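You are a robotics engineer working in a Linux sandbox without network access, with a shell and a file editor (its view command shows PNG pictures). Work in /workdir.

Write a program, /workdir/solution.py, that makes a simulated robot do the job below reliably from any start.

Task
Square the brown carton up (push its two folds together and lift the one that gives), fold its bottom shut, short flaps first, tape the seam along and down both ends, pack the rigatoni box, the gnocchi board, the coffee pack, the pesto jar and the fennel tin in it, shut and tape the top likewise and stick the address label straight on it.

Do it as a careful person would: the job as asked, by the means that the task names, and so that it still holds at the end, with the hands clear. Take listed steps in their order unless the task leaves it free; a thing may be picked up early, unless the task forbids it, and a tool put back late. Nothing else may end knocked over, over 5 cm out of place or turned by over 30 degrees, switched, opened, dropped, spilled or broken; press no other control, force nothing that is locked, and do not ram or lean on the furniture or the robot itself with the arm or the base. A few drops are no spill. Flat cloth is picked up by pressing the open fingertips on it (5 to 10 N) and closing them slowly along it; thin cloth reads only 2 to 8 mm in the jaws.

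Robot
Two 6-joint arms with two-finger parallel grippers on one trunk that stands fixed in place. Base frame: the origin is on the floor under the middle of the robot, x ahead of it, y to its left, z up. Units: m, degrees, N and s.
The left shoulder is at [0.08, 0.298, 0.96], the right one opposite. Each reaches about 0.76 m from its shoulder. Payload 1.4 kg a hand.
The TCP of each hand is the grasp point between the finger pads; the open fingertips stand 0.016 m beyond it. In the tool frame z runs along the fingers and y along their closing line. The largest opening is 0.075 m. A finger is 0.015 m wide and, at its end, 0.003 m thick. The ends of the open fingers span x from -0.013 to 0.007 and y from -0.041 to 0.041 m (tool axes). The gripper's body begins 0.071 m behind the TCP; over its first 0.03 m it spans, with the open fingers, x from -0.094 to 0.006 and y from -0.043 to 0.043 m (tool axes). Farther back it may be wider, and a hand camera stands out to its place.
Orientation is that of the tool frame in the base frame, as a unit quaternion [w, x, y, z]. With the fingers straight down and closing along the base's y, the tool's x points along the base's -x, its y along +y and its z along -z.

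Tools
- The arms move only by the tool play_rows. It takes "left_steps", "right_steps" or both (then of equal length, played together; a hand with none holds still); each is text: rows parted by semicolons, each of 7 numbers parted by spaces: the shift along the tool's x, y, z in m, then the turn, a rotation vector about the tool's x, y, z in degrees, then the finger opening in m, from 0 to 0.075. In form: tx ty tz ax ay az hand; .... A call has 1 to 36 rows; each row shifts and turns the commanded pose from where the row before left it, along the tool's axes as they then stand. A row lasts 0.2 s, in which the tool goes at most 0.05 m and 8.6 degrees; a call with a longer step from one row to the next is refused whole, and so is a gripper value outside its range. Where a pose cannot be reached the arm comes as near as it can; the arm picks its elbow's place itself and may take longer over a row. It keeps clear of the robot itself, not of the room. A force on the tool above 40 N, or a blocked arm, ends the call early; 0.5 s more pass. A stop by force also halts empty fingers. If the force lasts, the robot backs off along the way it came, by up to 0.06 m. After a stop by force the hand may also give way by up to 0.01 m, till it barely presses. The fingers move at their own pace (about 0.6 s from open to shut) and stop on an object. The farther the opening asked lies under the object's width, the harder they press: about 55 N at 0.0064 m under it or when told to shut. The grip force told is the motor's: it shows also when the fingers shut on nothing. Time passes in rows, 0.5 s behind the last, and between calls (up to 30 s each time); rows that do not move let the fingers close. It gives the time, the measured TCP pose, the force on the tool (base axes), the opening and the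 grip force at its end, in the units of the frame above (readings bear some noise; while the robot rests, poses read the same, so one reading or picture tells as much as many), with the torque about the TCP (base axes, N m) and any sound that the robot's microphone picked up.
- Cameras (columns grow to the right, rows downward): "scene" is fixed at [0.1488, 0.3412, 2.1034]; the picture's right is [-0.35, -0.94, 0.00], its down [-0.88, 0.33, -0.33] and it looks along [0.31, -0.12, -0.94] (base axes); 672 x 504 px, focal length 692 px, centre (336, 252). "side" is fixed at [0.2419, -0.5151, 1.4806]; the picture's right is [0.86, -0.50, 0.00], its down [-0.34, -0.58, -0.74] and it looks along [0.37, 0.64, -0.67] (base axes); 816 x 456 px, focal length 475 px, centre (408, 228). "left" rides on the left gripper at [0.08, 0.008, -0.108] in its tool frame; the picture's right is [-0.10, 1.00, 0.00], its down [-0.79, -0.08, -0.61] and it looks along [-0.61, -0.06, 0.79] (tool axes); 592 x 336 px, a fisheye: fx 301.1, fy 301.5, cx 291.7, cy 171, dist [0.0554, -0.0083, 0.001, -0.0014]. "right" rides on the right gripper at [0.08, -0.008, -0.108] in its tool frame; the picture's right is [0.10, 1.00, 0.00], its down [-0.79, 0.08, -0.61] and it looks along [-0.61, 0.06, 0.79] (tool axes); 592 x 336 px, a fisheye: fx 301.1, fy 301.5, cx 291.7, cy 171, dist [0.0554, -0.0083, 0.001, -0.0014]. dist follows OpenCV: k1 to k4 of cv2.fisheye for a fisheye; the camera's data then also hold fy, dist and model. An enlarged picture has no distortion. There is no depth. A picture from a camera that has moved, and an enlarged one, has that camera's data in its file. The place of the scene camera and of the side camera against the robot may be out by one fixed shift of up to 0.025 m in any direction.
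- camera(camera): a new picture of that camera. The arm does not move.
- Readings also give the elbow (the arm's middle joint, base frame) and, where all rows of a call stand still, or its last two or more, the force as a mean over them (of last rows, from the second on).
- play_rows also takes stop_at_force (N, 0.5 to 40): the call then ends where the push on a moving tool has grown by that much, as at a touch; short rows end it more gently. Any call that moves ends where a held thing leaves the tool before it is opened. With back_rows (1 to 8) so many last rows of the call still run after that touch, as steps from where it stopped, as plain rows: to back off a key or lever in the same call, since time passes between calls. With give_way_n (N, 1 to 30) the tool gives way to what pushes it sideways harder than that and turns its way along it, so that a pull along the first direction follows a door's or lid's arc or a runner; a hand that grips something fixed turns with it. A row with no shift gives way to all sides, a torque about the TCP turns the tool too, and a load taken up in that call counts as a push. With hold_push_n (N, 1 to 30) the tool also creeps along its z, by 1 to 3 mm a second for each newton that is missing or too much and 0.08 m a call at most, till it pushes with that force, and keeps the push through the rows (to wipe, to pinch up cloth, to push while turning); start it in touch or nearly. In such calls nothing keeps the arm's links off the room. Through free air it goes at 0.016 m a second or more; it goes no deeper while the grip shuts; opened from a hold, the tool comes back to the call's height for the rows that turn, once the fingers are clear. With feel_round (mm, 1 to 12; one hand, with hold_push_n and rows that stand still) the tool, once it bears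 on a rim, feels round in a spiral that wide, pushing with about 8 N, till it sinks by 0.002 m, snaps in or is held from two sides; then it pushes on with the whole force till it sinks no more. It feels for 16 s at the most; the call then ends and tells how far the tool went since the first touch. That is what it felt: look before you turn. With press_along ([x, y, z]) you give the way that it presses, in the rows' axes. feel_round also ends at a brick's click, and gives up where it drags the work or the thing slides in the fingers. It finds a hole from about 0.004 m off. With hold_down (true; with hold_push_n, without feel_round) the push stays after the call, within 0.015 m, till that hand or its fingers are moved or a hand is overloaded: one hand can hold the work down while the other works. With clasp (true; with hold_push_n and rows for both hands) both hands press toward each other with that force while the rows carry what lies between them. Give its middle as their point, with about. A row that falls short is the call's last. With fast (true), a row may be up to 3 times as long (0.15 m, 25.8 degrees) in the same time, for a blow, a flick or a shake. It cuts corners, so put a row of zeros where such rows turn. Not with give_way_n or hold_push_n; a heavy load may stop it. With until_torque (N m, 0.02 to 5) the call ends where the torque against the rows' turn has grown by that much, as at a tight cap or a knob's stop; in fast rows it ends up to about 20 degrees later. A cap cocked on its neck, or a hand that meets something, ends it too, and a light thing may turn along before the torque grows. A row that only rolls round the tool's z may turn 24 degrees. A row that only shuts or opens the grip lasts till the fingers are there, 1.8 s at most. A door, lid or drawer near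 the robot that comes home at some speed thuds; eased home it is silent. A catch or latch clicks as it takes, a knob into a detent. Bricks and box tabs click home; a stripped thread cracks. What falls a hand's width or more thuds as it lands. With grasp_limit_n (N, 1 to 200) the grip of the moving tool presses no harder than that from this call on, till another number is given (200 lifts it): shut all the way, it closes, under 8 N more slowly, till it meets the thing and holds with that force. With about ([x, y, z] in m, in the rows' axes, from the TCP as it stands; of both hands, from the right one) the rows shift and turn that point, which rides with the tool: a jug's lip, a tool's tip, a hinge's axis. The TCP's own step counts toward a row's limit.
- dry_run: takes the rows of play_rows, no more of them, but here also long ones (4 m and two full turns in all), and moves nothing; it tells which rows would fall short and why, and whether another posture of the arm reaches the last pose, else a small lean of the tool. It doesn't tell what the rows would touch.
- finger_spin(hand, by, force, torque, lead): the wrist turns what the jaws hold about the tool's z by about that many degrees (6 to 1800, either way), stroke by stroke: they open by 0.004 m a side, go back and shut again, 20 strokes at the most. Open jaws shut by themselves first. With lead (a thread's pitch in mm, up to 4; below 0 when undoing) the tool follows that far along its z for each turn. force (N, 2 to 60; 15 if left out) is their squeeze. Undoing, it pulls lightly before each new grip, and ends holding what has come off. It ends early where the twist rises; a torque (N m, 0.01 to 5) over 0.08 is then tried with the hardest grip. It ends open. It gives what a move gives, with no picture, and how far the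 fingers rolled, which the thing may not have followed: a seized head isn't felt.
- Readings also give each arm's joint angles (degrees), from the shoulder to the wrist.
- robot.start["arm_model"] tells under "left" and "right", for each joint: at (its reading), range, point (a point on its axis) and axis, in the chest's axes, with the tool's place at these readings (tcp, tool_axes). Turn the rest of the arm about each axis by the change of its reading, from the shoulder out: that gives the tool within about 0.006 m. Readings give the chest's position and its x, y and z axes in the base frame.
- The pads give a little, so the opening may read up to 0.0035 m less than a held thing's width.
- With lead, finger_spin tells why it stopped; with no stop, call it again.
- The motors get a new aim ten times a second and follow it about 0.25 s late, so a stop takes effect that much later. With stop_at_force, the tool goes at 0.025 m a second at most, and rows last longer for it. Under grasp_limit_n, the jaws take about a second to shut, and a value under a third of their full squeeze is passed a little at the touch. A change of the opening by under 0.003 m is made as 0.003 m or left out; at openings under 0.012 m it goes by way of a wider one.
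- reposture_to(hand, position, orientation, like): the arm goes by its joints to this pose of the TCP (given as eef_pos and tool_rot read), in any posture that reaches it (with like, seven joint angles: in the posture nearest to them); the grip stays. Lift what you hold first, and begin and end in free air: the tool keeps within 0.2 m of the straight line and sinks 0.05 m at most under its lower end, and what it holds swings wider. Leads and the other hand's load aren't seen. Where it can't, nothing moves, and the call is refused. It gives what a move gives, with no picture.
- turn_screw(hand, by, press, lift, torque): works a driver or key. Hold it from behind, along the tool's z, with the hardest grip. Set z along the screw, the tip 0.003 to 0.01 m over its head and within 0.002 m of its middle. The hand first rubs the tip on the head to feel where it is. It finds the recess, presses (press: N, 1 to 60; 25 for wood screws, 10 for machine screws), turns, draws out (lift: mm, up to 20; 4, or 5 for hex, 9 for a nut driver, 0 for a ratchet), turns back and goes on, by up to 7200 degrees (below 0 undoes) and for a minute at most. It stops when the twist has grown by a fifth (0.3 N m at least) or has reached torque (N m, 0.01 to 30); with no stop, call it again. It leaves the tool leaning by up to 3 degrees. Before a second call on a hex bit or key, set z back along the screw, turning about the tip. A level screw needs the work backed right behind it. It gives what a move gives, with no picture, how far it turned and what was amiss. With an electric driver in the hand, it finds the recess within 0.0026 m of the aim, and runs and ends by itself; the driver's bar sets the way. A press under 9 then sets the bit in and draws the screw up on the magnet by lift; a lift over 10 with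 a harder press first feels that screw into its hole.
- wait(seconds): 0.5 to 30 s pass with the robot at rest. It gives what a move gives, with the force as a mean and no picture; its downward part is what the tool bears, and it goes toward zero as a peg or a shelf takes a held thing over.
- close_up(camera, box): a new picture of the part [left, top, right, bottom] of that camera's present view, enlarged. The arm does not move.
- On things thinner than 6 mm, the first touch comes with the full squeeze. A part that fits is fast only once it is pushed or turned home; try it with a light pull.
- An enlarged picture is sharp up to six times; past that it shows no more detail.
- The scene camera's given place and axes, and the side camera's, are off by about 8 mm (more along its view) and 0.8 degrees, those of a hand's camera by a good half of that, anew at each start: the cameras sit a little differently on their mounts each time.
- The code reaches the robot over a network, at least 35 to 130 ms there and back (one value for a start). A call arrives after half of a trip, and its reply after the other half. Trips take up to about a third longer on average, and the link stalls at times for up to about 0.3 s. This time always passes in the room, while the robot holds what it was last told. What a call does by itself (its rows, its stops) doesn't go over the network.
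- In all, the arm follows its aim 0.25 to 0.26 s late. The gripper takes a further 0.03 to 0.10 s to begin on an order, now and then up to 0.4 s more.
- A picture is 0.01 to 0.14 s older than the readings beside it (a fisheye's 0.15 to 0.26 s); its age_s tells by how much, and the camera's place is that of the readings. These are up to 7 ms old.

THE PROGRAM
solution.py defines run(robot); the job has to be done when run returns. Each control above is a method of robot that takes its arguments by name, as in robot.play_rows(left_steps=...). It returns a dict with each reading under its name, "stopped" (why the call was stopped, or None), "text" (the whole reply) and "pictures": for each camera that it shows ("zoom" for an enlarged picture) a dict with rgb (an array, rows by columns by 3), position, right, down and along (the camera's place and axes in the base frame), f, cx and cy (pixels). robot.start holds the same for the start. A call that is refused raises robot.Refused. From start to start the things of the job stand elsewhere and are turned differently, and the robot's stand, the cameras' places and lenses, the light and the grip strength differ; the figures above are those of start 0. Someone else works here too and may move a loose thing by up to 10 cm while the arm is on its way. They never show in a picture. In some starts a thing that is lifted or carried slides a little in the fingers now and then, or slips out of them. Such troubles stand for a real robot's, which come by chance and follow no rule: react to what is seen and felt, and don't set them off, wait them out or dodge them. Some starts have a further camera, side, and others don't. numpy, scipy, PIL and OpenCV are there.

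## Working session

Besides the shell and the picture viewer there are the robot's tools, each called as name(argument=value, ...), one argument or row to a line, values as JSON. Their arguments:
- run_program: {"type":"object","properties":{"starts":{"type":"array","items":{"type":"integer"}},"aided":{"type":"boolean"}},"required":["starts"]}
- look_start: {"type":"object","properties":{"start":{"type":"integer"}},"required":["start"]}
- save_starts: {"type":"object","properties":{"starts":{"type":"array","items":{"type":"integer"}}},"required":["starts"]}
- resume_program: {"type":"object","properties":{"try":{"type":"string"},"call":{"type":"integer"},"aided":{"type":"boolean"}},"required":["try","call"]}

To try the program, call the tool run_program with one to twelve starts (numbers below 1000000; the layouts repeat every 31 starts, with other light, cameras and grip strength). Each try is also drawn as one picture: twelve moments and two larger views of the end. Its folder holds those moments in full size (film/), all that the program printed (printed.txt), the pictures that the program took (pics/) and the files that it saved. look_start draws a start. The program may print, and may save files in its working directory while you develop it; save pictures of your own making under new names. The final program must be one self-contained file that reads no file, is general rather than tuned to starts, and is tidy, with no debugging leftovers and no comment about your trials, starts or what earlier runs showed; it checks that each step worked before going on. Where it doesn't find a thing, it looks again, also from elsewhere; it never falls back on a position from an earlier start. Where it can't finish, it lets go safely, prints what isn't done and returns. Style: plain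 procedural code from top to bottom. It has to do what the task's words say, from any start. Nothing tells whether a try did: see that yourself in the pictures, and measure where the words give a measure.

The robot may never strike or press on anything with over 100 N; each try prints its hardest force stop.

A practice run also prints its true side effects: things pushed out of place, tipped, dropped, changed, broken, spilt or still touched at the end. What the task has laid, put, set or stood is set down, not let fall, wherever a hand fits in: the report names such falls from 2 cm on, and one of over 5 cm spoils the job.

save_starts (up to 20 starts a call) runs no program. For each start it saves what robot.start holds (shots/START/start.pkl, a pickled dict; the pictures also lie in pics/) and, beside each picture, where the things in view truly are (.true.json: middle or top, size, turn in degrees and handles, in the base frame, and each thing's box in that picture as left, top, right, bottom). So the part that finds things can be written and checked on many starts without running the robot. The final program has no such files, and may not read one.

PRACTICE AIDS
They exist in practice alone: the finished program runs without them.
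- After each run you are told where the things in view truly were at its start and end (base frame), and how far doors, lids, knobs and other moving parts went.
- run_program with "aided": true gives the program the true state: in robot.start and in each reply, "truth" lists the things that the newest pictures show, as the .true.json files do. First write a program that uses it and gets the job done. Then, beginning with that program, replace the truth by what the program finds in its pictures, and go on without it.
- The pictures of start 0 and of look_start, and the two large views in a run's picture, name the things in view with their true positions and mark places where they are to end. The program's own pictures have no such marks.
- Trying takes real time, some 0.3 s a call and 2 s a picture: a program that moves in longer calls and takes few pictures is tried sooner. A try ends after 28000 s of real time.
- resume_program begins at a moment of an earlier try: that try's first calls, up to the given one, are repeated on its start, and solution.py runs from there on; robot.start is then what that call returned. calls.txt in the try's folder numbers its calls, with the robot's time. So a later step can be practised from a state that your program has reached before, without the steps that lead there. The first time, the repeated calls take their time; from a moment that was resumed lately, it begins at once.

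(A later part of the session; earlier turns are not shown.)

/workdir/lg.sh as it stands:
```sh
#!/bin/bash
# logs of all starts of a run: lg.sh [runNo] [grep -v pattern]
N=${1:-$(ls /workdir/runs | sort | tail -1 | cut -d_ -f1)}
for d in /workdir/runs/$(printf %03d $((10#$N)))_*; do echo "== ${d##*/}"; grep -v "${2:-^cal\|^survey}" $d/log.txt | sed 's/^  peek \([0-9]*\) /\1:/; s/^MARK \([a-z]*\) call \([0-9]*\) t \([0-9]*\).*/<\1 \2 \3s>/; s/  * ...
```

run_program(
  starts=[0,3,5,7,9,12,14,28],
  aided=true,
)

```text
start 0: the program ran to its end; ended at 128 s after 73 calls; force stops 0; side effects: none; picture: runs/054_start0/film.png
truly, at the start (base frame, m): brown carton middle [0.51, 0.055, 0.742], turned -90.0 degrees; rigatoni box middle [0.392, 0.335, 0.761], turned -127.0 degrees; brown carton inside top [0.46, 0.055, 0.828], turned -90.0 degrees; gnocchi board middle [0.677, 0.38, 0.748], turned -179.0 degrees; coffee pack middle [0.508, 0.471, 0.76], turned 57.0 degrees; pesto jar middle [0.547, 0.235, 0.766], turned -143.0 degrees; fennel tin middle [0.698, 0.462, 0.76], turned 166.0 degrees; address label middle [0.735, -0.2, 0.815], turned -90.0 degrees; brown carton front bottom flap middle [0.411, 0.055, 0.742], turned to 0.0 degrees (shut 90.0, open 0.0); brown carton back bottom flap middle [0.411, -0.115, 0.752], turned to 0.0 degrees (shut 90.0, open 0.0); brown carton left bottom flap middle [0.415, 0.09, 0.749], turned to 0.0 degrees (shut 90.0, open 0.0); brown carton right bottom flap middle [0.415, -0.15, 0.745], turned to -0.0 degrees (shut 90.0, open 0.0); brown carton back wall middle [0.51, -0.115, 0.752], turned to 178.0 degrees (shut 90.0, open 0.0); brown carton left wall middle [0.51, 0.09, 0.749], turned to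 2.0 degrees (shut 90.0, open 0.0); brown carton right wall middle [0.51, -0.15, 0.745], turned to 2.0 degrees (shut 90.0, open 0.0); brown carton front top flap middle [0.609, 0.055, 0.742], turned to 0.0 degrees (shut 90.0, open 0.0)
truly, at the end (base frame, m): brown carton middle [0.509, 0.122, 0.779], turned -89.0 degrees; rigatoni box middle [0.392, 0.335, 0.761], turned -127.0 degrees; brown carton inside top [0.459, 0.108, 0.865], turned -89.0 degrees; gnocchi board middle [0.677, 0.38, 0.748], turned -179.0 degrees; coffee pack middle [0.508, 0.471, 0.76], turned 57.0 degrees; pesto jar middle [0.544, 0.246, 0.766], turned -145.0 degrees; fennel tin middle [0.698, 0.462, 0.76], turned 166.0 degrees; address label middle [0.735, -0.2, 0.815], turned -90.0 degrees; brown carton left bottom flap middle [0.413, 0.154, 0.791], turned to 0.5 degrees (shut 90.0, open 0.0); brown carton front bottom flap middle [0.41, 0.12, 0.779], turned to -0.5 degrees (shut 90.0, open 0.0); brown carton left wall middle [0.508, 0.156, 0.792], turned to 2.0 degrees (shut 90.0, open 0.0); brown carton right bottom flap middle [0.417, -0.083, 0.752], turned to 0.9 degrees (shut 90.0, open 0.0); red tape gun middle [0.539, -0.366, 0.769], turned 10.0 degrees; brown carton left top flap middle [0.603, 0.157, 0.791], turned to 0.5 degrees (shut 90.0, open 0.0); brown carton back bottom flap middle [0.413, -0.049, 0.764], turned to -0.6 degrees (shut 90.0, open 0.0); brown carton front top flap middle [0.608, 0.124, 0.779], turned to -0.4 degrees (shut 90.0, open 0.0)
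truly, parts that move: brown carton front bottom flap turns from 90 (shut) to 0 (open) degrees: 0 at the start, -0.5 to 0.9 on the way, -0.5 at the end; brown carton back bottom flap turns from 90 (shut) to 0 (open) degrees: 0 at the start, -0.6 to 0.4 on the way, -0.6 at the end; brown carton left bottom flap turns from 90 (shut) to 0 (open) degrees: 0 at the start, -0.5 to 0.5 on the way, 0.5 at the end; brown carton right bottom flap turns from 90 (shut) to 0 (open) degrees: -0 at the start, -0 to 0.9 on the way, 0.9 at the end; brown carton back wall turns from 90 (shut) to 0 (open) degrees: 178 at the start, 177.8 to 178 on the way, 178 at the end; brown carton left wall turns from 90 (shut) to 0 (open) degrees: 2 at the start, 2 to 2.2 on the way, 2 at the end; brown carton right wall turns from 90 (shut) to 0 (open) degrees: 2 at the start, 2 to 2.2 on the way, 2 at the end; brown carton front top flap turns from 90 (shut) to 0 (open) degrees: 0 at the start, -0.4 to 0 on the way, -0.4 at the end

start 3: the program ran to its end; ended at 492 s after 259 calls; force stops 0; side effects: rigatoni box was let fall 3 cm into its place; picture: runs/054_start3/film.png
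truly, at the start (base frame, m): rigatoni box middle [0.389, 0.36, 0.761], turned 102.0 degrees; brown carton inside top [0.446, -0.006, 0.828], turned -100.0 degrees; gnocchi board middle [0.657, 0.364, 0.748], turned 31.0 degrees; coffee pack middle [0.524, 0.454, 0.76], turned -57.0 degrees; pesto jar middle [0.6, 0.185, 0.766], turned -52.0 degrees; fennel tin middle [0.737, 0.151, 0.76], turned 175.0 degrees; address label middle [0.764, -0.175, 0.815], turned -126.0 degrees; brown carton back bottom flap middle [0.369, -0.165, 0.752], turned to 0.0 degrees (shut 90.0, open 0.0); brown carton front bottom flap middle [0.398, 0.002, 0.742], turned to 0.0 degrees (shut 90.0, open 0.0); brown carton left bottom flap middle [0.408, 0.036, 0.749], turned to 0.0 degrees (shut 90.0, open 0.0); brown carton right bottom flap middle [0.367, -0.201, 0.745], turned to -0.0 degrees (shut 90.0, open 0.0); brown carton back wall middle [0.467, -0.182, 0.752], turned to 178.0 degrees (shut 90.0, open 0.0); brown carton left wall middle [0.501, 0.02, 0.749], turned to 2.0 degrees (shut 90.0, open 0.0); brown carton right wall middle [0.461, -0.217, 0.745], turned to 2.0 degrees (shut 90.0, open 0.0); brown carton back top flap middle [0.564, -0.199, 0.752], turned to 0.0 degrees (shut 90.0, open 0.0); brown carton front top flap middle [0.593, -0.031, 0.742], turned to 0.0 degrees (shut 90.0, open 0.0)
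truly, at the end (base frame, m): brown carton middle [0.528, -0.167, 0.797], turned -90.0 degrees; rigatoni box middle [0.402, 0.062, 0.761], turned -20.0 degrees; brown carton inside top [0.442, -0.167, 0.748], turned -90.0 degrees; gnocchi board middle [0.657, 0.364, 0.748], turned 31.0 degrees; coffee pack middle [0.524, 0.454, 0.76], turned -57.0 degrees; pesto jar middle [0.6, 0.185, 0.766], turned -52.0 degrees; fennel tin middle [0.737, 0.151, 0.76], turned 175.0 degrees; address label middle [0.764, -0.175, 0.815], turned -126.0 degrees; brown carton left top flap middle [0.441, -0.048, 0.892], turned to 1.2 degrees (shut 90.0, open 0.0); brown carton back top flap middle [0.356, -0.171, 0.896], turned to 1.1 degrees (shut 90.0, open 0.0); brown carton left wall middle [0.441, -0.047, 0.797], turned to 88.8 degrees (shut 90.0, open 0.0); brown carton front top flap middle [0.528, -0.167, 0.896], turned to 0.6 degrees (shut 90.0, open 0.0); brown carton back wall middle [0.355, -0.171, 0.797], turned to 91.2 degrees (shut 90.0, open 0.0); brown carton left bottom flap middle [0.442, -0.09, 0.746], turned to 89.9 degrees (shut 90.0, open 0.0); brown carton right top flap middle [0.442, -0.291, 0.892], turned to -0.0 degrees (shut 90.0, open 0.0); brown carton back bottom flap middle [0.398, -0.171, 0.742], turned to 90.2 degrees (shut 90.0, open 0.0)
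truly, parts that move: brown carton back bottom flap turns from 90 (shut) to 0 (open) degrees: 0 at the start, 0 to 90.3 on the way, 90.2 at the end; brown carton front bottom flap turns from 90 (shut) to 0 (open) degrees: 0 at the start, 0 to 90.3 on the way, 90.2 at the end; brown carton left bottom flap turns from 90 (shut) to 0 (open) degrees: 0 at the start, 0 to 118.3 on the way, 89.9 at the end; brown carton right bottom flap turns from 90 (shut) to 0 (open) degrees: -0 at the start, -0 to 118.6 on the way, 89.9 at the end; brown carton back wall turns from 90 (shut) to 0 (open) degrees: 178 at the start, 45 to 178 on the way, 91.2 at the end; brown carton left wall turns from 90 (shut) to 0 (open) degrees: 2 at the start, 2 to 135 on the way, 88.8 at the end; brown carton right wall turns from 90 (shut) to 0 (open) degrees: 2 at the start, 2 to 135 on the way, 88.8 at the end; brown carton back top flap turns from 90 (shut) to 0 (open) degrees: 0 at the start, -2.1 to 2.5 on the way, 1.1 at the end
Stopped: stopped in row 6 (right hand): the held thing left the tool; the commanded pose is now the measured one

start 5: the program ran to its end; ended at 127 s after 73 calls; force stops 0; side effects: none; picture: runs/054_start5/film.png
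truly, at the start (base frame, m): brown carton middle [0.411, -0.04, 0.742], turned -81.0 degrees; rigatoni box middle [0.316, 0.289, 0.761], turned 110.0 degrees; brown carton inside top [0.362, -0.048, 0.828], turned -81.0 degrees; gnocchi board middle [0.551, 0.234, 0.748], turned 78.0 degrees; coffee pack middle [0.479, 0.403, 0.76], turned 135.0 degrees; pesto jar middle [0.35, 0.148, 0.766], turned -111.0 degrees; fennel tin middle [0.453, 0.223, 0.76], turned -18.0 degrees; address label middle [0.717, -0.269, 0.815], turned -60.0 degrees; brown carton front bottom flap middle [0.313, -0.055, 0.742], turned to 0.0 degrees (shut 90.0, open 0.0); brown carton left bottom flap middle [0.312, -0.02, 0.749], turned to 0.0 degrees (shut 90.0, open 0.0); brown carton back bottom flap middle [0.339, -0.223, 0.752], turned to 0.0 degrees (shut 90.0, open 0.0); brown carton left wall middle [0.405, -0.005, 0.749], turned to 2.0 degrees (shut 90.0, open 0.0); brown carton back wall middle [0.437, -0.208, 0.752], turned to 178.0 degrees (shut 90.0, open 0.0); brown carton front top flap middle [0.508, -0.025, 0.742], turned to 0.0 degrees (shut 90.0, open 0.0); brown carton left top flap middle [0.499, 0.009, 0.749], turned to 0.0 degrees (shut 90.0, open 0.0); brown carton back top flap middle [0.534, -0.193, 0.752], turned to 0.0 degrees (shut 90.0, open 0.0)
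truly, at the end (base frame, m): brown carton middle [0.39, 0.024, 0.742], turned -79.0 degrees; rigatoni box middle [0.316, 0.289, 0.761], turned 110.0 degrees; brown carton inside top [0.342, 0.014, 0.828], turned -79.0 degrees; gnocchi board middle [0.551, 0.234, 0.748], turned 78.0 degrees; coffee pack middle [0.479, 0.403, 0.76], turned 135.0 degrees; pesto jar middle [0.28, 0.162, 0.766], turned -110.0 degrees; fennel tin middle [0.453, 0.223, 0.76], turned -18.0 degrees; address label middle [0.717, -0.269, 0.815], turned -60.0 degrees; brown carton left wall middle [0.384, 0.058, 0.749], turned to 2.0 degrees (shut 90.0, open 0.0); brown carton left bottom flap middle [0.29, 0.04, 0.749], turned to -0.6 degrees (shut 90.0, open 0.0); red tape gun middle [0.389, -0.466, 0.769], turned 10.0 degrees; brown carton front bottom flap middle [0.293, 0.005, 0.742], turned to 0.7 degrees (shut 90.0, open 0.0); brown carton left top flap middle [0.477, 0.077, 0.749], turned to -0.1 degrees (shut 90.0, open 0.0); brown carton front top flap middle [0.487, 0.043, 0.742], turned to 0.4 degrees (shut 90.0, open 0.0); brown carton right bottom flap middle [0.337, -0.196, 0.745], turned to 0.0 degrees (shut 90.0, open 0.0); brown carton back bottom flap middle [0.326, -0.162, 0.751], turned to 0.3 degrees (shut 90.0, open 0.0)
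truly, parts that move: brown carton front bottom flap turns from 90 (shut) to 0 (open) degrees: 0 at the start, 0 to 0.7 on the way, 0.7 at the end; brown carton left bottom flap turns from 90 (shut) to 0 (open) degrees: 0 at the start, -0.6 to 0.2 on the way, -0.6 at the end; brown carton back bottom flap turns from 90 (shut) to 0 (open) degrees: 0 at the start, 0 to 0.4 on the way, 0.3 at the end; brown carton left wall turns from 90 (shut) to 0 (open) degrees: 2 at the start, 2 to 2.1 on the way, 2 at the end; brown carton back wall turns from 90 (shut) to 0 (open) degrees: 178 at the start, 177.9 to 178 on the way, 178 at the end; brown carton front top flap turns from 90 (shut) to 0 (open) degrees: 0 at the start, 0 to 0.8 on the way, 0.4 at the end; brown carton left top flap turns from 90 (shut) to 0 (open) degrees: 0 at the start, -1.2 to 0 on the way, -0.1 at the end; brown carton back top flap turns from 90 (shut) to 0 (open) degrees: 0 at the start, 0 to 0.3 on the way, 0.3 at the end

start 7: the program ran to its end; ended at 310 s after 164 calls; force stops 0; side effects: pp carton back bottom is still touched; pp carton front bottom is still touched; pp gun is still touched; picture: runs/054_start7/film.png
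truly, at the start (base frame, m): rigatoni box middle [0.367, 0.136, 0.761], turned -170.0 degrees; brown carton inside top [0.372, -0.113, 0.828], turned -101.0 degrees; gnocchi board middle [0.416, 0.263, 0.748], turned 7.0 degrees; coffee pack middle [0.626, -0.042, 0.76], turned -127.0 degrees; pesto jar middle [0.566, 0.331, 0.766], turned -179.0 degrees; fennel tin middle [0.57, 0.213, 0.76], turned 171.0 degrees; address label middle [0.676, -0.366, 0.815], turned -107.0 degrees; brown carton front bottom flap middle [0.324, -0.103, 0.742], turned to 0.0 degrees (shut 90.0, open 0.0); brown carton left bottom flap middle [0.335, -0.069, 0.749], turned to 0.0 degrees (shut 90.0, open 0.0); brown carton back bottom flap middle [0.291, -0.27, 0.752], turned to 0.0 degrees (shut 90.0, open 0.0); brown carton left wall middle [0.428, -0.088, 0.749], turned to 2.0 degrees (shut 90.0, open 0.0); brown carton right bottom flap middle [0.288, -0.305, 0.745], turned to -0.0 degrees (shut 90.0, open 0.0); brown carton back wall middle [0.388, -0.289, 0.752], turned to 178.0 degrees (shut 90.0, open 0.0); brown carton right wall middle [0.381, -0.324, 0.745], turned to 2.0 degrees (shut 90.0, open 0.0); brown carton front top flap middle [0.518, -0.141, 0.742], turned to 0.0 degrees (shut 90.0, open 0.0); brown carton left top flap middle [0.521, -0.106, 0.749], turned to 0.0 degrees (shut 90.0, open 0.0)
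truly, at the end (base frame, m): brown carton middle [0.379, -0.181, 0.881], turned -39.0 degrees; rigatoni box middle [0.367, 0.136, 0.761], turned -170.0 degrees; brown carton inside top [0.434, -0.114, 0.931], turned -39.0 degrees; gnocchi board middle [0.416, 0.263, 0.748], turned 7.0 degrees; coffee pack middle [0.626, -0.042, 0.76], turned -127.0 degrees; pesto jar middle [0.566, 0.331, 0.766], turned -179.0 degrees; fennel tin middle [0.57, 0.213, 0.76], turned 171.0 degrees; address label middle [0.676, -0.366, 0.815], turned -107.0 degrees; brown carton left bottom flap middle [0.373, -0.065, 0.933], turned to 90.0 degrees (shut 90.0, open 0.0); red tape gun middle [0.538, -0.208, 1.091], turned 120.0 degrees; brown carton left wall middle [0.34, -0.037, 0.881], turned to 89.9 degrees (shut 90.0, open 0.0); brown carton back bottom flap middle [0.462, -0.081, 0.937], turned to 90.3 degrees (shut 90.0, open 0.0); brown carton front bottom flap middle [0.406, -0.148, 0.937], turned to 90.3 degrees (shut 90.0, open 0.0); brown carton back wall middle [0.489, -0.047, 0.881], turned to 90.1 degrees (shut 90.0, open 0.0); brown carton left top flap middle [0.341, -0.038, 0.787], turned to 1.3 degrees (shut 90.0, open 0.0); brown carton right bottom flap middle [0.495, -0.164, 0.933], turned to 90.0 degrees (shut 90.0, open 0.0)
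truly, parts that move: brown carton front bottom flap turns from 90 (shut) to 0 (open) degrees: 0 at the start, 0 to 90.3 on the way, 90.3 at the end; brown carton left bottom flap turns from 90 (shut) to 0 (open) degrees: 0 at the start, 0 to 116.5 on the way, 90 at the end; brown carton back bottom flap turns from 90 (shut) to 0 (open) degrees: 0 at the start, 0 to 90.3 on the way, 90.3 at the end; brown carton left wall turns from 90 (shut) to 0 (open) degrees: 2 at the start, 2 to 135 on the way, 89.9 at the end; brown carton right bottom flap turns from 90 (shut) to 0 (open) degrees: -0 at the start, -0 to 117.8 on the way, 90 at the end; brown carton back wall turns from 90 (shut) to 0 (open) degrees: 178 at the start, 45 to 178 on the way, 90.1 at the end; brown carton right wall turns from 90 (shut) to 0 (open) degrees: 2 at the start, 2 to 135 on the way, 89.8 at the end; brown carton front top flap turns from 90 (shut) to 0 (open) degrees: 0 at the start, 0 to 1.1 on the way, 1.1 at the end

start 9: the program ran to its end; ended at 300 s after 159 calls; force stops 0; side effects: pp carton back bottom is still touched; pp carton front bottom is still touched; pp gun is still touched; picture: runs/054_start9/film.png
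truly, at the start (base frame, m): brown carton middle [0.41, -0.045, 0.742], turned -90.0 degrees; rigatoni box middle [0.591, 0.324, 0.761], turned 10.0 degrees; brown carton inside top [0.36, -0.045, 0.828], turned -90.0 degrees; gnocchi board middle [0.455, 0.44, 0.748], turned 12.0 degrees; coffee pack middle [0.386, 0.341, 0.76], turned -20.0 degrees; pesto jar middle [0.605, 0.144, 0.766], turned 67.0 degrees; fennel tin middle [0.623, 0.008, 0.76], turned -145.0 degrees; address label middle [0.635, -0.3, 0.815], turned -90.0 degrees; red tape gun middle [0.439, -0.466, 0.769], turned 10.0 degrees; brown carton right bottom flap middle [0.315, -0.25, 0.745], turned to -0.0 degrees (shut 90.0, open 0.0); brown carton back bottom flap middle [0.311, -0.215, 0.752], turned to 0.0 degrees (shut 90.0, open 0.0); brown carton left bottom flap middle [0.315, -0.01, 0.749], turned to 0.0 degrees (shut 90.0, open 0.0); brown carton right wall middle [0.41, -0.25, 0.745], turned to 2.0 degrees (shut 90.0, open 0.0); brown carton left wall middle [0.41, -0.01, 0.749], turned to 2.0 degrees (shut 90.0, open 0.0); brown carton back wall middle [0.41, -0.215, 0.752], turned to 178.0 degrees (shut 90.0, open 0.0); brown carton front bottom flap middle [0.311, -0.045, 0.742], turned to 0.0 degrees (shut 90.0, open 0.0)
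truly, at the end (base frame, m): brown carton middle [0.373, -0.186, 0.881], turned -38.0 degrees; rigatoni box middle [0.591, 0.324, 0.761], turned 10.0 degrees; brown carton inside top [0.426, -0.118, 0.931], turned -38.0 degrees; gnocchi board middle [0.455, 0.44, 0.748], turned 12.0 degrees; coffee pack middle [0.386, 0.341, 0.76], turned -20.0 degrees; pesto jar middle [0.605, 0.144, 0.766], turned 67.0 degrees; fennel tin middle [0.623, 0.008, 0.76], turned -145.0 degrees; address label middle [0.635, -0.3, 0.815], turned -90.0 degrees; brown carton left bottom flap middle [0.365, -0.07, 0.933], turned to 90.0 degrees (shut 90.0, open 0.0); red tape gun middle [0.534, -0.196, 1.092], turned 149.0 degrees; brown carton left wall middle [0.331, -0.043, 0.881], turned to 89.8 degrees (shut 90.0, open 0.0); brown carton front bottom flap middle [0.4, -0.152, 0.937], turned to 90.3 degrees (shut 90.0, open 0.0); brown carton back bottom flap middle [0.454, -0.084, 0.937], turned to 90.3 degrees (shut 90.0, open 0.0); brown carton back wall middle [0.481, -0.05, 0.881], turned to 90.2 degrees (shut 90.0, open 0.0); brown carton left top flap middle [0.332, -0.044, 0.787], turned to 1.3 degrees (shut 90.0, open 0.0); brown carton right bottom flap middle [0.489, -0.167, 0.933], turned to 90.0 degrees (shut 90.0, open 0.0)
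truly, parts that move: brown carton right bottom flap turns from 90 (shut) to 0 (open) degrees: -0 at the start, -0 to 118.2 on the way, 90 at the end; brown carton back bottom flap turns from 90 (shut) to 0 (open) degrees: 0 at the start, 0 to 90.3 on the way, 90.3 at the end; brown carton left bottom flap turns from 90 (shut) to 0 (open) degrees: 0 at the start, 0 to 119.5 on the way, 90 at the end; brown carton right wall turns from 90 (shut) to 0 (open) degrees: 2 at the start, 2 to 135 on the way, 89.8 at the end; brown carton left wall turns from 90 (shut) to 0 (open) degrees: 2 at the start, 2 to 135 on the way, 89.8 at the end; brown carton back wall turns from 90 (shut) to 0 (open) degrees: 178 at the start, 45 to 178 on the way, 90.2 at the end; brown carton front bottom flap turns from 90 (shut) to 0 (open) degrees: 0 at the start, 0 to 90.3 on the way, 90.3 at the end; brown carton back top flap turns from 90 (shut) to 0 (open) degrees: 0 at the start, -1.7 to 1.9 on the way, -0.4 at the end

start 12: the program ran to its end; ended at 332 s after 189 calls; force stops 0; side effects: pp carton back bottom is still touched; pp gun is still touched; picture: runs/054_start12/film.png
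truly, at the start (base frame, m): brown carton middle [0.424, -0.096, 0.742], turned -84.0 degrees; rigatoni box middle [0.628, 0.295, 0.761], turned 133.0 degrees; brown carton inside top [0.375, -0.101, 0.828], turned -84.0 degrees; gnocchi board middle [0.408, 0.353, 0.748], turned -166.0 degrees; coffee pack middle [0.618, 0.135, 0.76], turned -126.0 degrees; pesto jar middle [0.665, -0.054, 0.766], turned -176.0 degrees; fennel tin middle [0.473, 0.201, 0.76], turned 58.0 degrees; address label middle [0.797, -0.295, 0.815], turned -123.0 degrees; brown carton left bottom flap middle [0.326, -0.071, 0.749], turned to 0.0 degrees (shut 90.0, open 0.0); brown carton front bottom flap middle [0.326, -0.107, 0.742], turned to 0.0 degrees (shut 90.0, open 0.0); brown carton left wall middle [0.42, -0.061, 0.749], turned to 2.0 degrees (shut 90.0, open 0.0); brown carton back bottom flap middle [0.344, -0.275, 0.752], turned to 0.0 degrees (shut 90.0, open 0.0); brown carton left top flap middle [0.514, -0.05, 0.749], turned to 0.0 degrees (shut 90.0, open 0.0); brown carton back wall middle [0.443, -0.265, 0.752], turned to 178.0 degrees (shut 90.0, open 0.0); brown carton front top flap middle [0.522, -0.085, 0.742], turned to 0.0 degrees (shut 90.0, open 0.0); brown carton back top flap middle [0.541, -0.254, 0.752], turned to 0.0 degrees (shut 90.0, open 0.0)
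truly, at the end (base frame, m): brown carton middle [0.371, -0.19, 0.881], turned -38.0 degrees; rigatoni box middle [0.628, 0.295, 0.761], turned 133.0 degrees; brown carton inside top [0.425, -0.121, 0.931], turned -38.0 degrees; gnocchi board middle [0.408, 0.353, 0.748], turned -166.0 degrees; coffee pack middle [0.618, 0.135, 0.76], turned -126.0 degrees; pesto jar middle [0.665, -0.054, 0.766], turned -176.0 degrees; fennel tin middle [0.473, 0.201, 0.76], turned 58.0 degrees; address label middle [0.797, -0.295, 0.815], turned -123.0 degrees; brown carton back bottom flap middle [0.453, -0.088, 0.937], turned to 90.3 degrees (shut 90.0, open 0.0); brown carton back wall middle [0.48, -0.054, 0.881], turned to 90.4 degrees (shut 90.0, open 0.0); red tape gun middle [0.199, 0.059, 1.024], turned -39.0 degrees; brown carton left bottom flap middle [0.363, -0.073, 0.933], turned to 90.0 degrees (shut 90.0, open 0.0); brown carton front bottom flap middle [0.398, -0.156, 0.937], turned to 90.2 degrees (shut 90.0, open 0.0); brown carton right bottom flap middle [0.487, -0.17, 0.933], turned to 90.0 degrees (shut 90.0, open 0.0); brown carton left wall middle [0.33, -0.046, 0.881], turned to 89.6 degrees (shut 90.0, open 0.0); brown carton back top flap middle [0.479, -0.054, 0.783], turned to 1.0 degrees (shut 90.0, open 0.0)
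truly, parts that move: brown carton left bottom flap turns from 90 (shut) to 0 (open) degrees: 0 at the start, 0 to 115.4 on the way, 90 at the end; brown carton front bottom flap turns from 90 (shut) to 0 (open) degrees: 0 at the start, 0 to 90.3 on the way, 90.2 at the end; brown carton left wall turns from 90 (shut) to 0 (open) degrees: 2 at the start, 2 to 135 on the way, 89.6 at the end; brown carton back bottom flap turns from 90 (shut) to 0 (open) degrees: 0 at the start, 0 to 90.3 on the way, 90.3 at the end; brown carton left top flap turns from 90 (shut) to 0 (open) degrees: 0 at the start, 0 to 2.8 on the way, 1.3 at the end; brown carton back wall turns from 90 (shut) to 0 (open) degrees: 178 at the start, 45 to 178 on the way, 90.4 at the end; brown carton front top flap turns from 90 (shut) to 0 (open) degrees: 0 at the start, 0 to 1.5 on the way, 1.5 at the end; brown carton back top flap turns from 90 (shut) to 0 (open) degrees: 0 at the start, -3.2 to 1.8 on the way, 1 at the end

start 14: the program ran to its end; ended at 128 s after 73 calls; force stops 0; side effects: none; picture: runs/054_start14/film.png
truly, at the start (base frame, m): brown carton middle [0.474, 0.041, 0.742], turned -84.0 degrees; rigatoni box middle [0.462, 0.321, 0.761], turned -91.0 degrees; brown carton inside top [0.425, 0.036, 0.828], turned -84.0 degrees; gnocchi board middle [0.69, 0.194, 0.748], turned -21.0 degrees; coffee pack middle [0.657, 0.316, 0.76], turned -80.0 degrees; pesto jar middle [0.467, 0.461, 0.766], turned -75.0 degrees; fennel tin middle [0.559, 0.473, 0.76], turned 50.0 degrees; address label middle [0.818, -0.253, 0.815], turned -104.0 degrees; brown carton front bottom flap middle [0.376, 0.032, 0.742], turned to 0.0 degrees (shut 90.0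, open 0.0); brown carton left bottom flap middle [0.376, 0.067, 0.749], turned to 0.0 degrees (shut 90.0, open 0.0); brown carton back bottom flap middle [0.392, -0.138, 0.752], turned to 0.0 degrees (shut 90.0, open 0.0); brown carton right bottom flap middle [0.4, -0.172, 0.745], turned to -0.0 degrees (shut 90.0, open 0.0); brown carton left wall middle [0.471, 0.076, 0.749], turned to 2.0 degrees (shut 90.0, open 0.0); brown carton back wall middle [0.491, -0.128, 0.752], turned to 178.0 degrees (shut 90.0, open 0.0); brown carton right wall middle [0.494, -0.163, 0.745], turned to 2.0 degrees (shut 90.0, open 0.0); brown carton left top flap middle [0.565, 0.085, 0.749], turned to 0.0 degrees (shut 90.0, open 0.0)
truly, at the end (base frame, m): brown carton middle [0.467, 0.117, 0.742], turned -84.0 degrees; rigatoni box middle [0.462, 0.321, 0.761], turned -91.0 degrees; brown carton inside top [0.417, 0.113, 0.829], turned -84.0 degrees; gnocchi board middle [0.69, 0.194, 0.748], turned -21.0 degrees; coffee pack middle [0.657, 0.316, 0.76], turned -80.0 degrees; pesto jar middle [0.467, 0.461, 0.766], turned -75.0 degrees; fennel tin middle [0.559, 0.473, 0.76], turned 50.0 degrees; address label middle [0.818, -0.253, 0.815], turned -104.0 degrees; brown carton left bottom flap middle [0.369, 0.143, 0.748], turned to 0.5 degrees (shut 90.0, open 0.0); brown carton front bottom flap middle [0.368, 0.108, 0.742], turned to -0.2 degrees (shut 90.0, open 0.0); brown carton left wall middle [0.463, 0.152, 0.749], turned to 2.0 degrees (shut 90.0, open 0.0); brown carton right bottom flap middle [0.392, -0.096, 0.746], turned to 0.9 degrees (shut 90.0, open 0.0); brown carton left top flap middle [0.558, 0.162, 0.749], turned to -0.1 degrees (shut 90.0, open 0.0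); brown carton back bottom flap middle [0.385, -0.061, 0.752], turned to -0.9 degrees (shut 90.0, open 0.0); brown carton front top flap middle [0.565, 0.127, 0.742], turned to 0.3 degrees (shut 90.0, open 0.0); brown carton right wall middle [0.487, -0.087, 0.745], turned to 2.0 degrees (shut 90.0, open 0.0)
truly, parts that move: brown carton front bottom flap turns from 90 (shut) to 0 (open) degrees: 0 at the start, -0.2 to 0.2 on the way, -0.2 at the end; brown carton left bottom flap turns from 90 (shut) to 0 (open) degrees: 0 at the start, 0 to 0.5 on the way, 0.5 at the end; brown carton back bottom flap turns from 90 (shut) to 0 (open) degrees: 0 at the start, -0.9 to 0.4 on the way, -0.9 at the end; brown carton right bottom flap turns from 90 (shut) to 0 (open) degrees: -0 at the start, -0 to 0.9 on the way, 0.9 at the end; brown carton left wall turns from 90 (shut) to 0 (open) degrees: 2 at the start, 2 to 2.1 on the way, 2 at the end; brown carton back wall turns from 90 (shut) to 0 (open) degrees: 178 at the start, 177.9 to 178 on the way, 178 at the end; brown carton right wall turns from 90 (shut) to 0 (open) degrees: 2 at the start, 2 to 2.1 on the way, 2 at the end; brown carton left top flap turns from 90 (shut) to 0 (open) degrees: 0 at the start, -0.1 to 0.3 on the way, -0.1 at the end

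start 28: the program ran to its end; ended at 841 s after 438 calls; force stops 1, the hardest at 45 N; side effects: pp carton is still touched; pp carton left is still touched; pp carton front top is still touched; picture: runs/054_start28/film.png
truly, at the start (base frame, m): brown carton middle [0.377, 0.035, 0.742], turned -62.0 degrees; rigatoni box middle [0.656, 0.341, 0.761], turned 91.0 degrees; brown carton inside top [0.333, 0.012, 0.828], turned -62.0 degrees; gnocchi board middle [0.353, 0.26, 0.748], turned -65.0 degrees; coffee pack middle [0.578, 0.114, 0.76], turned -71.0 degrees; pesto jar middle [0.508, 0.337, 0.766], turned -14.0 degrees; fennel tin middle [0.504, 0.448, 0.76], turned -93.0 degrees; address label middle [0.725, -0.209, 0.815], turned -85.0 degrees; brown carton front bottom flap middle [0.289, -0.011, 0.742], turned to 0.0 degrees (shut 90.0, open 0.0); brown carton left bottom flap middle [0.276, 0.022, 0.749], turned to 0.0 degrees (shut 90.0, open 0.0); brown carton back bottom flap middle [0.368, -0.162, 0.752], turned to 0.0 degrees (shut 90.0, open 0.0); brown carton left wall middle [0.36, 0.066, 0.749], turned to 2.0 degrees (shut 90.0, open 0.0); brown carton right bottom flap middle [0.387, -0.191, 0.745], turned to -0.0 degrees (shut 90.0, open 0.0); brown carton back wall middle [0.455, -0.116, 0.752], turned to 178.0 degrees (shut 90.0, open 0.0); brown carton left top flap middle [0.445, 0.11, 0.749], turned to 0.0 degrees (shut 90.0, open 0.0); brown carton right wall middle [0.472, -0.147, 0.745], turned to 2.0 degrees (shut 90.0, open 0.0)
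truly, at the end (base frame, m): brown carton middle [0.481, -0.084, 0.797], turned -96.0 degrees; rigatoni box middle [0.369, -0.1, 0.784], turned -94.0 degrees; brown carton inside top [0.394, -0.075, 0.748], turned -96.0 degrees; gnocchi board middle [0.368, -0.104, 0.755], turned -95.0 degrees; coffee pack middle [0.438, -0.107, 0.766], turned -98.0 degrees; pesto jar middle [0.446, -0.016, 0.774], turned 39.0 degrees; fennel tin middle [0.375, -0.008, 0.767], turned -133.0 degrees; address label middle [0.725, -0.209, 0.815], turned -85.0 degrees; brown carton front top flap middle [0.479, -0.084, 0.896], turned to 2.4 degrees (shut 90.0, open 0.0); brown carton left wall middle [0.407, 0.046, 0.797], turned to 89.8 degrees (shut 90.0, open 0.0); brown carton left top flap middle [0.406, 0.038, 0.892], turned to 10.5 degrees (shut 90.0, open 0.0); brown carton right wall middle [0.381, -0.196, 0.797], turned to 89.8 degrees (shut 90.0, open 0.0); brown carton left bottom flap middle [0.403, 0.003, 0.745], turned to 89.7 degrees (shut 90.0, open 0.0); brown carton right top flap middle [0.377, -0.238, 0.84], turned to -101.7 degrees (shut 90.0, open 0.0); brown carton front bottom flap middle [0.438, -0.08, 0.742], turned to 90.0 degrees (shut 90.0, open 0.0); brown carton right bottom flap middle [0.386, -0.153, 0.745], turned to 89.7 degrees (shut 90.0, open 0.0)
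truly, parts that move: brown carton front bottom flap turns from 90 (shut) to 0 (open) degrees: 0 at the start, 0 to 90.3 on the way, 90 at the end; brown carton left bottom flap turns from 90 (shut) to 0 (open) degrees: 0 at the start, 0 to 117.2 on the way, 89.7 at the end; brown carton back bottom flap turns from 90 (shut) to 0 (open) degrees: 0 at the start, 0 to 90.3 on the way, 90 at the end; brown carton left wall turns from 90 (shut) to 0 (open) degrees: 2 at the start, 2 to 135 on the way, 89.8 at the end; brown carton right bottom flap turns from 90 (shut) to 0 (open) degrees: -0 at the start, -0 to 118.8 on the way, 89.7 at the end; brown carton back wall turns from 90 (shut) to 0 (open) degrees: 178 at the start, 45 to 178 on the way, 90.2 at the end; brown carton left top flap turns from 90 (shut) to 0 (open) degrees: 0 at the start, 0 to 27.1 on the way, 10.5 at the end; brown carton right wall turns from 90 (shut) to 0 (open) degrees: 2 at the start, 2 to 135 on the way, 89.8 at the end
```

```bash
cd /workdir && ./lg.sh 54 | cut -c1-420
```

```text
== 054_start0
<survey 50 66s>
LOC 61 [0.509 -0.022] h -1 off [1 4] [2 -0 0 0 0] sup 0.85 err [-0 -1 25] 0 ;  rw=2; <crease 61 95s>; slide 0.11
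LOC 73 None ;  
FAIL Unfinished swing ['first', 'need']
EASED right 56 break_creases [0.51 -0.24 0.96] [8 56 24 95 92 9] 11deg 0mm; END 73 127.9
== 054_start12
<survey 50 62s>
LOC 61 [0.433 -0.171] h 6 off [-1 5] [18 -0 -0 0 -0] sup 0.76 err [-0 -0 2] -1 ;  rw=18; <crease 61 91s>; slide 0.0
LOC 73 [0.424 -0.094] h 6 off [-2 -0] [91 -0 -0 -0 -0] sup 0.70 err [-0 1 -1] -1 ;  rw=91; <square 73 122s>
LOC 84 [0.412 -0.038] h 1 off [-8 2] [87 -0 1 1 -1] sup 0.65 err [1 1 0] -1 ;  rw=86; <stand 84 143s>; s7 2.1; s17 4.5; s29 5.8; s43 7.0; s60 5.9; s74 5.9; s88 5.7; s101 5.0; s111 4.7;  long 26 3.0 2;  long 43 3.0 4;  long 56 3.6 3;  long 69 4.4 3;  long 79 5.9 2;  long 86 6.9 2;  long -13 3.0 14;  long 6 3.0 13;  long 13 4.1 17;  long 22 5.6 19;  long 33 7.0 18;  long 46 7.1 18;  long 62 6.2 18;  long 75 5.5 18;  lo
LOC 124 [0.42 -0.042] h -1 off [8 -4] [90 53 53 88 88] sup 0.66 err [0 2 0] -1 ;  bbf=53 fbf=52 lbf=88 rbf=88 rw=90; MARK fold0 call 124 t 218.5
LOC 135 [0.422 -0.118] h 51 off [2 2] [91 56 53 88 88] sup 0.62 err [0 1 0] 1 ;  bbf=53 fbf=52 lbf=88 rbf=88 rw=90; MARK turn0 call 135 t 238.6; MARK gun0 call 143 t 257.0; drop 0.02243859223235234; edge 0.008902872992614427; far wall -0.011013771452965532; 177:down bbf=90 fbf=90 lbf=90 rbf=90; <down 177 318s>; cut 3;  c0 [-6 6];  c1 [-2 1];  c2 [-0 0];  c3 [-1 2];  c4 [-2 2]; !! 188 right hand out of reach, approach
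FAIL Stopped out of reach ['shut', 'cut', 'play']
EASED right 130 unclasp [0.55 -0.24 1 ] [-9 65 14 107 26 -80] 23deg 0mm
EASED right 146 lay_tape [0.61 -0.51 1.05] [-33 62 14 77 47 29] 11deg 0mm; END 189 331.9
== 054_start14
<survey 50 64s>
LOC 61 [0.475 -0.037] h 5 off [-0 5] [3 0 -0 0 -0] sup 0.58 err [0 -0 25] 1 ;  rw=2; <crease 61 92s>; slide 0.09; !! 69 heard: thud, thud
LOC 73 None ;  rw=2
FAIL Unfinished swing ['first', 'need']; END 73 127.6
== 054_start28
<survey 58 85s>
LOC 69 [0.402 -0.033] h 28 off [-0 3] [18 0 -0 0 -0] sup 0.67 err [2 1 1] 1 ;  rw=19; <crease 69 112s>; slide 0.09
LOC 81 [0.409 -0.044] h 28 off [1 -1] [92 0 0 -0 -1] sup 0.71 err [1 2 -1] 0 ;  rw=91; <square 81 146s>
LOC 92 [0.428 -0.048] h 1 off [-2 1] [85 -0 -0 0 -0] sup 0.84 err [1 2 0] 1 ;  rw=84
LOC 103 [0.415 -0.04 ] h 2 off [-5 0] [85 0 0 1 -1] sup 0.88 err [1 2 0] 0 ;  rw=86; <stand 103 186s>; s7 2.1; s18 4.3; s30 5.5; s43 7.0; s60 6.1; s74 6.6; s88 6.1; s100 6.2; s112 5.7;  long 23 3.0 -2;  long 39 3.0 1;  long 53 3.0 1;  long 66 3.5 1;  long 76 4.5 0;  long 86 5.5 0;  long -13 3.0 12;  long 2 3.0 11;  long 9 4.4 14;  long 17 6.4 16;  long 28 7.5 15;  long 41 7.6 15;  long 56 7.4 15;  long 69 6.4 15;  lo
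LOC 144 [0.42 -0.045] h -0 off [5 -5] [89 53 53 88 88] sup 0.81 err [1 3 0] 1 ;  bbf=53 fbf=52 lbf=88 rbf=88 rw=90; MARK fold0 call 144 t 264.9
LOC 155 [0.42 -0.118] h 51 off [-0 2] [91 57 53 88 88] sup 0.78 err [3 0 0] 1 ;  bbf=53 fbf=52 lbf=88 rbf=88 rw=90; MARK turn0 call 155 t 285.6; MARK gun0 call 169 t 314.1; drop 0.02133748523416379; edge 0.006538437497869226; far wall -0.012487530617707646; 202:down bbf=90 fbf=90 lbf=90 rbf=90 rw=90; <down 202 378s>; cut 2;  c0 [-0 2]; !! 205 heard: snap;  c1 [6 1]
LOC 219 [0.421 -0.118] h 50 off [6 -4] [91 90 90 90 90] sup 0.88 err [2 1 0] 0 ;  bbf=90 fbf=90 lbf=90 rbf=90 rw=90; MARK taped0 call 223 t 422.5
LOC 234 [0.44 -0.082] h 0 off [-0 -2] [88 90 90 90 90] sup 0.78 err [1 1 0] 0 ;  bbf=90 fbf=90 lbf=90 rbf=90 rw=90
LOC 245 [0.469 -0.083] h 2 off [29 -5] [87 0 0 -1 -0] sup 0.43 err [54 -3 31] 1 ;  rw=90
LOC 256 [0.412 -0.171] h -0 off [-18 -1] [89 1 -0 0 0] sup 0.68 err [2 -0 2] 1 ;  lbf=90 rw=90; <flipped 256 487s>; goods rig 1.65 e[-4 4] 2 gno 1.72 e[-3 2] 1 cof 1.59 e[-1 4] 0 pes 1.75 e[-5 2] 15 fen 1.56 e[-4 3] -86 []; again [-0 2] 0.2 0.90; plan pes 0; spot [0.375 0.06 ] -20; hover l [15 0 0 0] pes 1.70 e[-8 6] 15 [-3 4]; w 0.050; goods rig 1.64 e[-4 4] 2 gno 1.71 e[-3 2] 1 cof 1.60 e[-0 4] 0 pes 1.86 e[-1 4] 3
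LOC 413 [0.423 -0.051] h 6 off [3 9] [89 -0 0 0 -1] sup 0.68 err [1 2 2] 0 ;  lbf=90 rtf=-81 rw=90
LOC 424 [0.418 -0.055] h 2 off [-2 5] [89 0 0 0 -0] sup 0.65 err [1 2 2] 1 ;  lbf=90 rtf=-136 rw=90; MARK stand1 call 424 t 818.5; s9 1.3; s25 2.1; s41 2.6; s57 2.9; s72 3.1; s88 2.7; s101 3.8; s110 6.8; !! 437 stopped in row 11 (right hand): the force on the tool passed its limit at 45 N (the readings are from after th; 438:STOP fbf=90 ftf=2 lbf=90 ltf=10 rbf=90 rtf=-102 rw=90
FAIL Stopped stopped in row 11 (right hand): the force on the tool passed ['top', 'shut', 'fold_flaps']
EASED right 76 swing_walls [0.48 -0.21 0.98] [3 62 14 107 58 -30] 23deg 0mm
EASED right 120 fold_long_flaps [0.54 -0.21 1.03] [-1 57 14 95 44 -54] 11deg 0mm
EASED right 150 unclasp [0.56 -0.24 1 ] [-9 65 14 104 25 -81] 20deg 0mm
EASED left 207 cut [0.48 0.09 1.11] [11 44 26 95 25 -76] 11deg 0mm
EASED right 223 clasp [0.55 -0.24 1 ] [-9 65 14 107 26 -80] 22deg 0mm
EASED right 359 take_good [0.35 0.07 1 ] [56 57 14 109 90 -104] 25deg 0mm
EASED right 337 stow [0.35 0.07 1 ] [57 58 14 108 90 -101] 24deg 0mm; END 438 841.0
== 054_start3
<survey 50 62s>
LOC 61 [0.472 -0.087] h -10 off [2 5] [19 -0 0 -0 -0] sup 0.75 err [-0 -1 1] -0 ;  rw=19; <crease 61 91s>; slide 0.08
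LOC 73 [0.47 -0.094] h -10 off [-2 -4] [92 -0 -0 -0 -0] sup 0.72 err [1 1 -1] -1 ;  rw=91; <square 73 123s>
LOC 84 [0.418 -0.038] h 2 off [-2 2] [87 0 -2 1 -1] sup 0.67 err [-1 2 0] -0 ;  rw=87; <stand 84 144s>; s6 2.2; s15 4.8; s24 7.3; s38 7.8; s55 6.6; s70 6.6; s84 6.5; s98 5.7; s111 4.8;  long 23 3.0 -2;  long 38 3.3 2;  long 46 5.5 1;  long 63 4.6 3;  long 75 5.1 1;  long 85 6.2 1;  long -12 3.0 12;  long 4 3.0 11;  long 12 4.4 14;  long 20 6.9 16;  long 32 7.8 16;  long 46 8.9 16;  long 63 7.9 16;  long 78 7.2 16;  l
LOC 124 [0.427 -0.04 ] h -0 off [10 -3] [89 56 54 88 90] sup 0.76 err [-0 2 0] -1 ;  bbf=53 fbf=53 lbf=88 rbf=88 rw=89; MARK fold0 call 124 t 220.4
LOC 135 [0.421 -0.117] h 52 off [1 3] [89 54 54 88 88] sup 0.56 err [0 1 0] 0 ;  bbf=53 fbf=53 lbf=88 rbf=88 rw=89; MARK turn0 call 135 t 241.5; MARK gun0 call 143 t 263.7; drop 0.0115600073878116; !! 152 heard: snap; edge 0.010223803859786218; far wall -0.013978872583772048; 174:down bbf=90 fbf=90 lbf=90 rbf=90; <down 174 325s>; cut 0; !! 175 heard: snap;  c0 [1 2]
LOC 188 [0.446 -0.138] h 56 off [33 -27] [88 90 90 90 90] sup 0.61 err [0 -0 0] -1 ;  bbf=90 fbf=90 lbf=90 rbf=90 rw=89; MARK taped0 call 192 t 365.4
LOC 203 [0.441 -0.077] h 1 off [1 3] [88 90 90 90 90] sup 0.82 err [1 1 0] -0 ;  bbf=90 fbf=90 lbf=90 rbf=90 rw=89
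LOC 214 [0.439 -0.079] h -0 off [-1 1] [92 0 -0 -0 0] sup 0.52 err [2 1 -0] -1 ;  fbf=90 lbf=90 rbf=90 rw=89
LOC 225 [0.43 -0.169] h 0 off [0 1] [92 1 -1 1 0] sup 0.69 err [-0 -2 2] -0 ;  lbf=90 rbf=90 rw=89; <flipped 225 428s>; goods rig 1.72 e[4 1] -1 gno 1.66 e[1 -1] -0 cof 1.65 e[4 -1] -1 pes 1.75 e[1 0] 52 fen 1.61 e[0 -1] 5 []; again [3 3] 0.4 0.88; plan rig 0; spot [0.38 0.062] -20; hover l [15 0 0 0] rig 1.46 e[-0 -1] -1 [-2 5]; w 0.051; goods rig 1.51 e[2 5] -0 gno 1.68 e[2 -2] -0 cof 1.64 e[4 -1] -1 pes 1.76 e[1 0
FAIL Stopped out of reach ['pack_goods', 'find_goods', 'go_to_rest']
EASED left 61 swing_walls [0.51 0.15 0.91] [12 70 14 96 73 3] 12deg 0mm
EASED right 101 fold_long_flaps [0.54 -0.21 1.02] [-0 57 14 95 47 -48] 11deg 0mm
EASED right 130 unclasp [0.55 -0.24 1 ] [-8 65 14 104 28 -76] 20deg 0mm
EASED right 146 lay_tape [0.66 -0.46 1.04] [-27 63 14 74 51 37] 13deg 0mm
EASED right 179 return_gun [0.62 -0.41 1.11] [-20 52 14 81 67 35] 11deg 0mm
EASED right 192 clasp [0.59 -0.25 1 ] [-9 68 14 115 27 -92] 30deg 0mm
EASED right 195 shift_carton [0.54 -0.22 0.91] [-5 72 20 101 28 -81] 17deg 0mm
EASED right 246 take_good [0.4 0.06 1 ] [42 60 14 106 90 62] 22deg 0mm
EASED right 252 stow [0.41 0.07 0.99] [43 61 14 103 92 65] 19deg 0mm
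EASED left 254 back_off [0.14 0.29 1.09] [19 -51 108 90 97 8] 53deg 0mm
EASED right 256 back_off [0.4 0.05 1.07] [42 50 14 100 93 65] 16deg 0mm
EASED right 257 go_to_rest [0.39 0.04 1.07] [41 50 14 102 90 62] 18deg 0mm
EASED left 257 go_to_rest [0.15 0.3 1.06] [-32 -43 112 96 65 -36] 37deg 0mm; END 259 491.8
== 054_start5
<survey 50 66s>
LOC 61 [0.408 -0.113] h 9 off [-3 4] [2 0 -0 0 -0] sup 0.94 err [1 0 25] 0 ;  rw=2; <crease 61 94s>; slide 0.1; !! 69 heard: thud
LOC 73 None ;  
FAIL Unfinished swing ['first', 'need']; END 73 127.3
== 054_start7
<survey 50 69s>
LOC 61 [0.389 -0.201] h -12 off [2 5] [21 -0 0 0 -0] sup 0.72 err [1 1 0] -0 ;  rw=20; <crease 61 99s>; slide 0.0
LOC 73 [0.403 -0.126] h -13 off [-1 1] [91 -0 0 0 0] sup 0.61 err [1 1 -1] 0 ;  rw=91; <square 73 131s>
LOC 84 [0.42 -0.048] h 1 off [0 1] [86 -0 0 0 -0] sup 0.81 err [2 2 -0] 1 ;  rw=86
LOC 95 [0.417 -0.039] h 2 off [-3 1] [86 2 -1 -0 -1] sup 0.69 err [1 3 0] 1 ;  rw=86; <stand 95 171s>; s7 2.6; s17 4.9; s28 6.7; s44 6.6; s59 7.1; s74 6.8; s87 6.9; s101 6.0; s111 5.9;  long 25 3.0 1;  long 41 3.1 4;  long 54 3.5 3;  long 67 4.2 4;  long 75 6.1 3;  long 88 6.3 2;  long -14 3.0 16;  long 2 3.0 15;  long 9 4.3 18;  long 15 6.6 20;  long 27 7.5 20;  long 41 8.0 19;  long 57 7.6 19;  long 69 7.4 19;  lon
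LOC 135 [0.427 -0.044] h -2 off [10 -5] [89 54 54 88 88] sup 0.67 err [1 3 0] 0 ;  bbf=53 fbf=52 lbf=88 rbf=88 rw=90; MARK fold0 call 135 t 249.4
LOC 146 [0.422 -0.118] h 50 off [2 2] [90 53 54 88 88] sup 0.81 err [5 1 0] -1 ;  bbf=52 fbf=52 lbf=88 rbf=88 rw=90; MARK turn0 call 146 t 270.7; MARK gun0 call 154 t 290.4; drop None; Traceback (most recent call last):;  File "solution.py", line 1785, in run;  try: main(robot);  ~~~~^^^^^^^;  File "solution.py", line 1853, in main;  box=first(robot); box=shut(box,0,False,S.v); box=flip(box);  ~~~~^^^^^^^^^^^^^^^^^; 
EASED right 141 unclasp [0.56 -0.24 1 ] [-8 64 14 102 26 -82] 18deg 0mm; END 164 310.4
== 054_start9
<survey 50 68s>
LOC 61 [0.405 -0.118] h -0 off [1 6] [18 0 0 0 -0] sup 0.80 err [0 0 1] -0 ;  rw=19; <crease 61 97s>; slide 0.0
LOC 73 [0.404 -0.04 ] h -1 off [-2 0] [92 0 0 0 -0] sup 0.85 err [1 3 -1] 0 ;  rw=91; <square 73 129s>
LOC 84 [0.411 -0.036] h 1 off [-9 4] [86 1 -1 1 -1] sup 0.70 err [0 3 0] 0 ;  rw=88; <stand 84 150s>; s8 1.9; s18 4.6; s30 6.2; s44 7.5; s60 7.3; s75 7.1; s90 6.0; s101 6.4; s113 6.2;  long 22 3.0 -4;  long 41 3.0 0;  long 55 3.0 0;  long 66 3.7 1;  long 77 4.2 0;  long 86 4.8 -1;  long -12 3.0 11;  long 3 3.0 10;  long 9 4.7 12;  long 17 6.7 14;  long 28 8.0 14;  long 42 7.8 12;  long 57 7.4 13;  long 70 7.0 13;  lo
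LOC 124 [0.416 -0.037] h -3 off [5 -1] [88 54 51 88 92] sup 0.73 err [0 3 0] -0 ;  bbf=53 fbf=52 lbf=88 rbf=88 rw=90; MARK fold0 call 124 t 229.5
LOC 135 [0.423 -0.116] h 52 off [3 4] [91 60 53 88 88] sup 0.70 err [1 1 0] 0 ;  bbf=52 fbf=52 lbf=88 rbf=88 rw=90; MARK turn0 call 135 t 251.2; MARK gun0 call 149 t 279.9; drop None; Traceback (most recent call last):;  File "solution.py", line 1785, in run;  try: main(robot);  ~~~~^^^^^^^;  File "solution.py", line 1853, in main;  box=first(robot); box=shut(box,0,False,S.v); box=flip(box);  ~~~~^^^^^^^^^^^^^^^^^;  
EASED right 130 unclasp [0.55 -0.25 1.01] [-9 64 14 106 25 -78] 22deg 0mm; END 159 300.4
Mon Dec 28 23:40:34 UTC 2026
```

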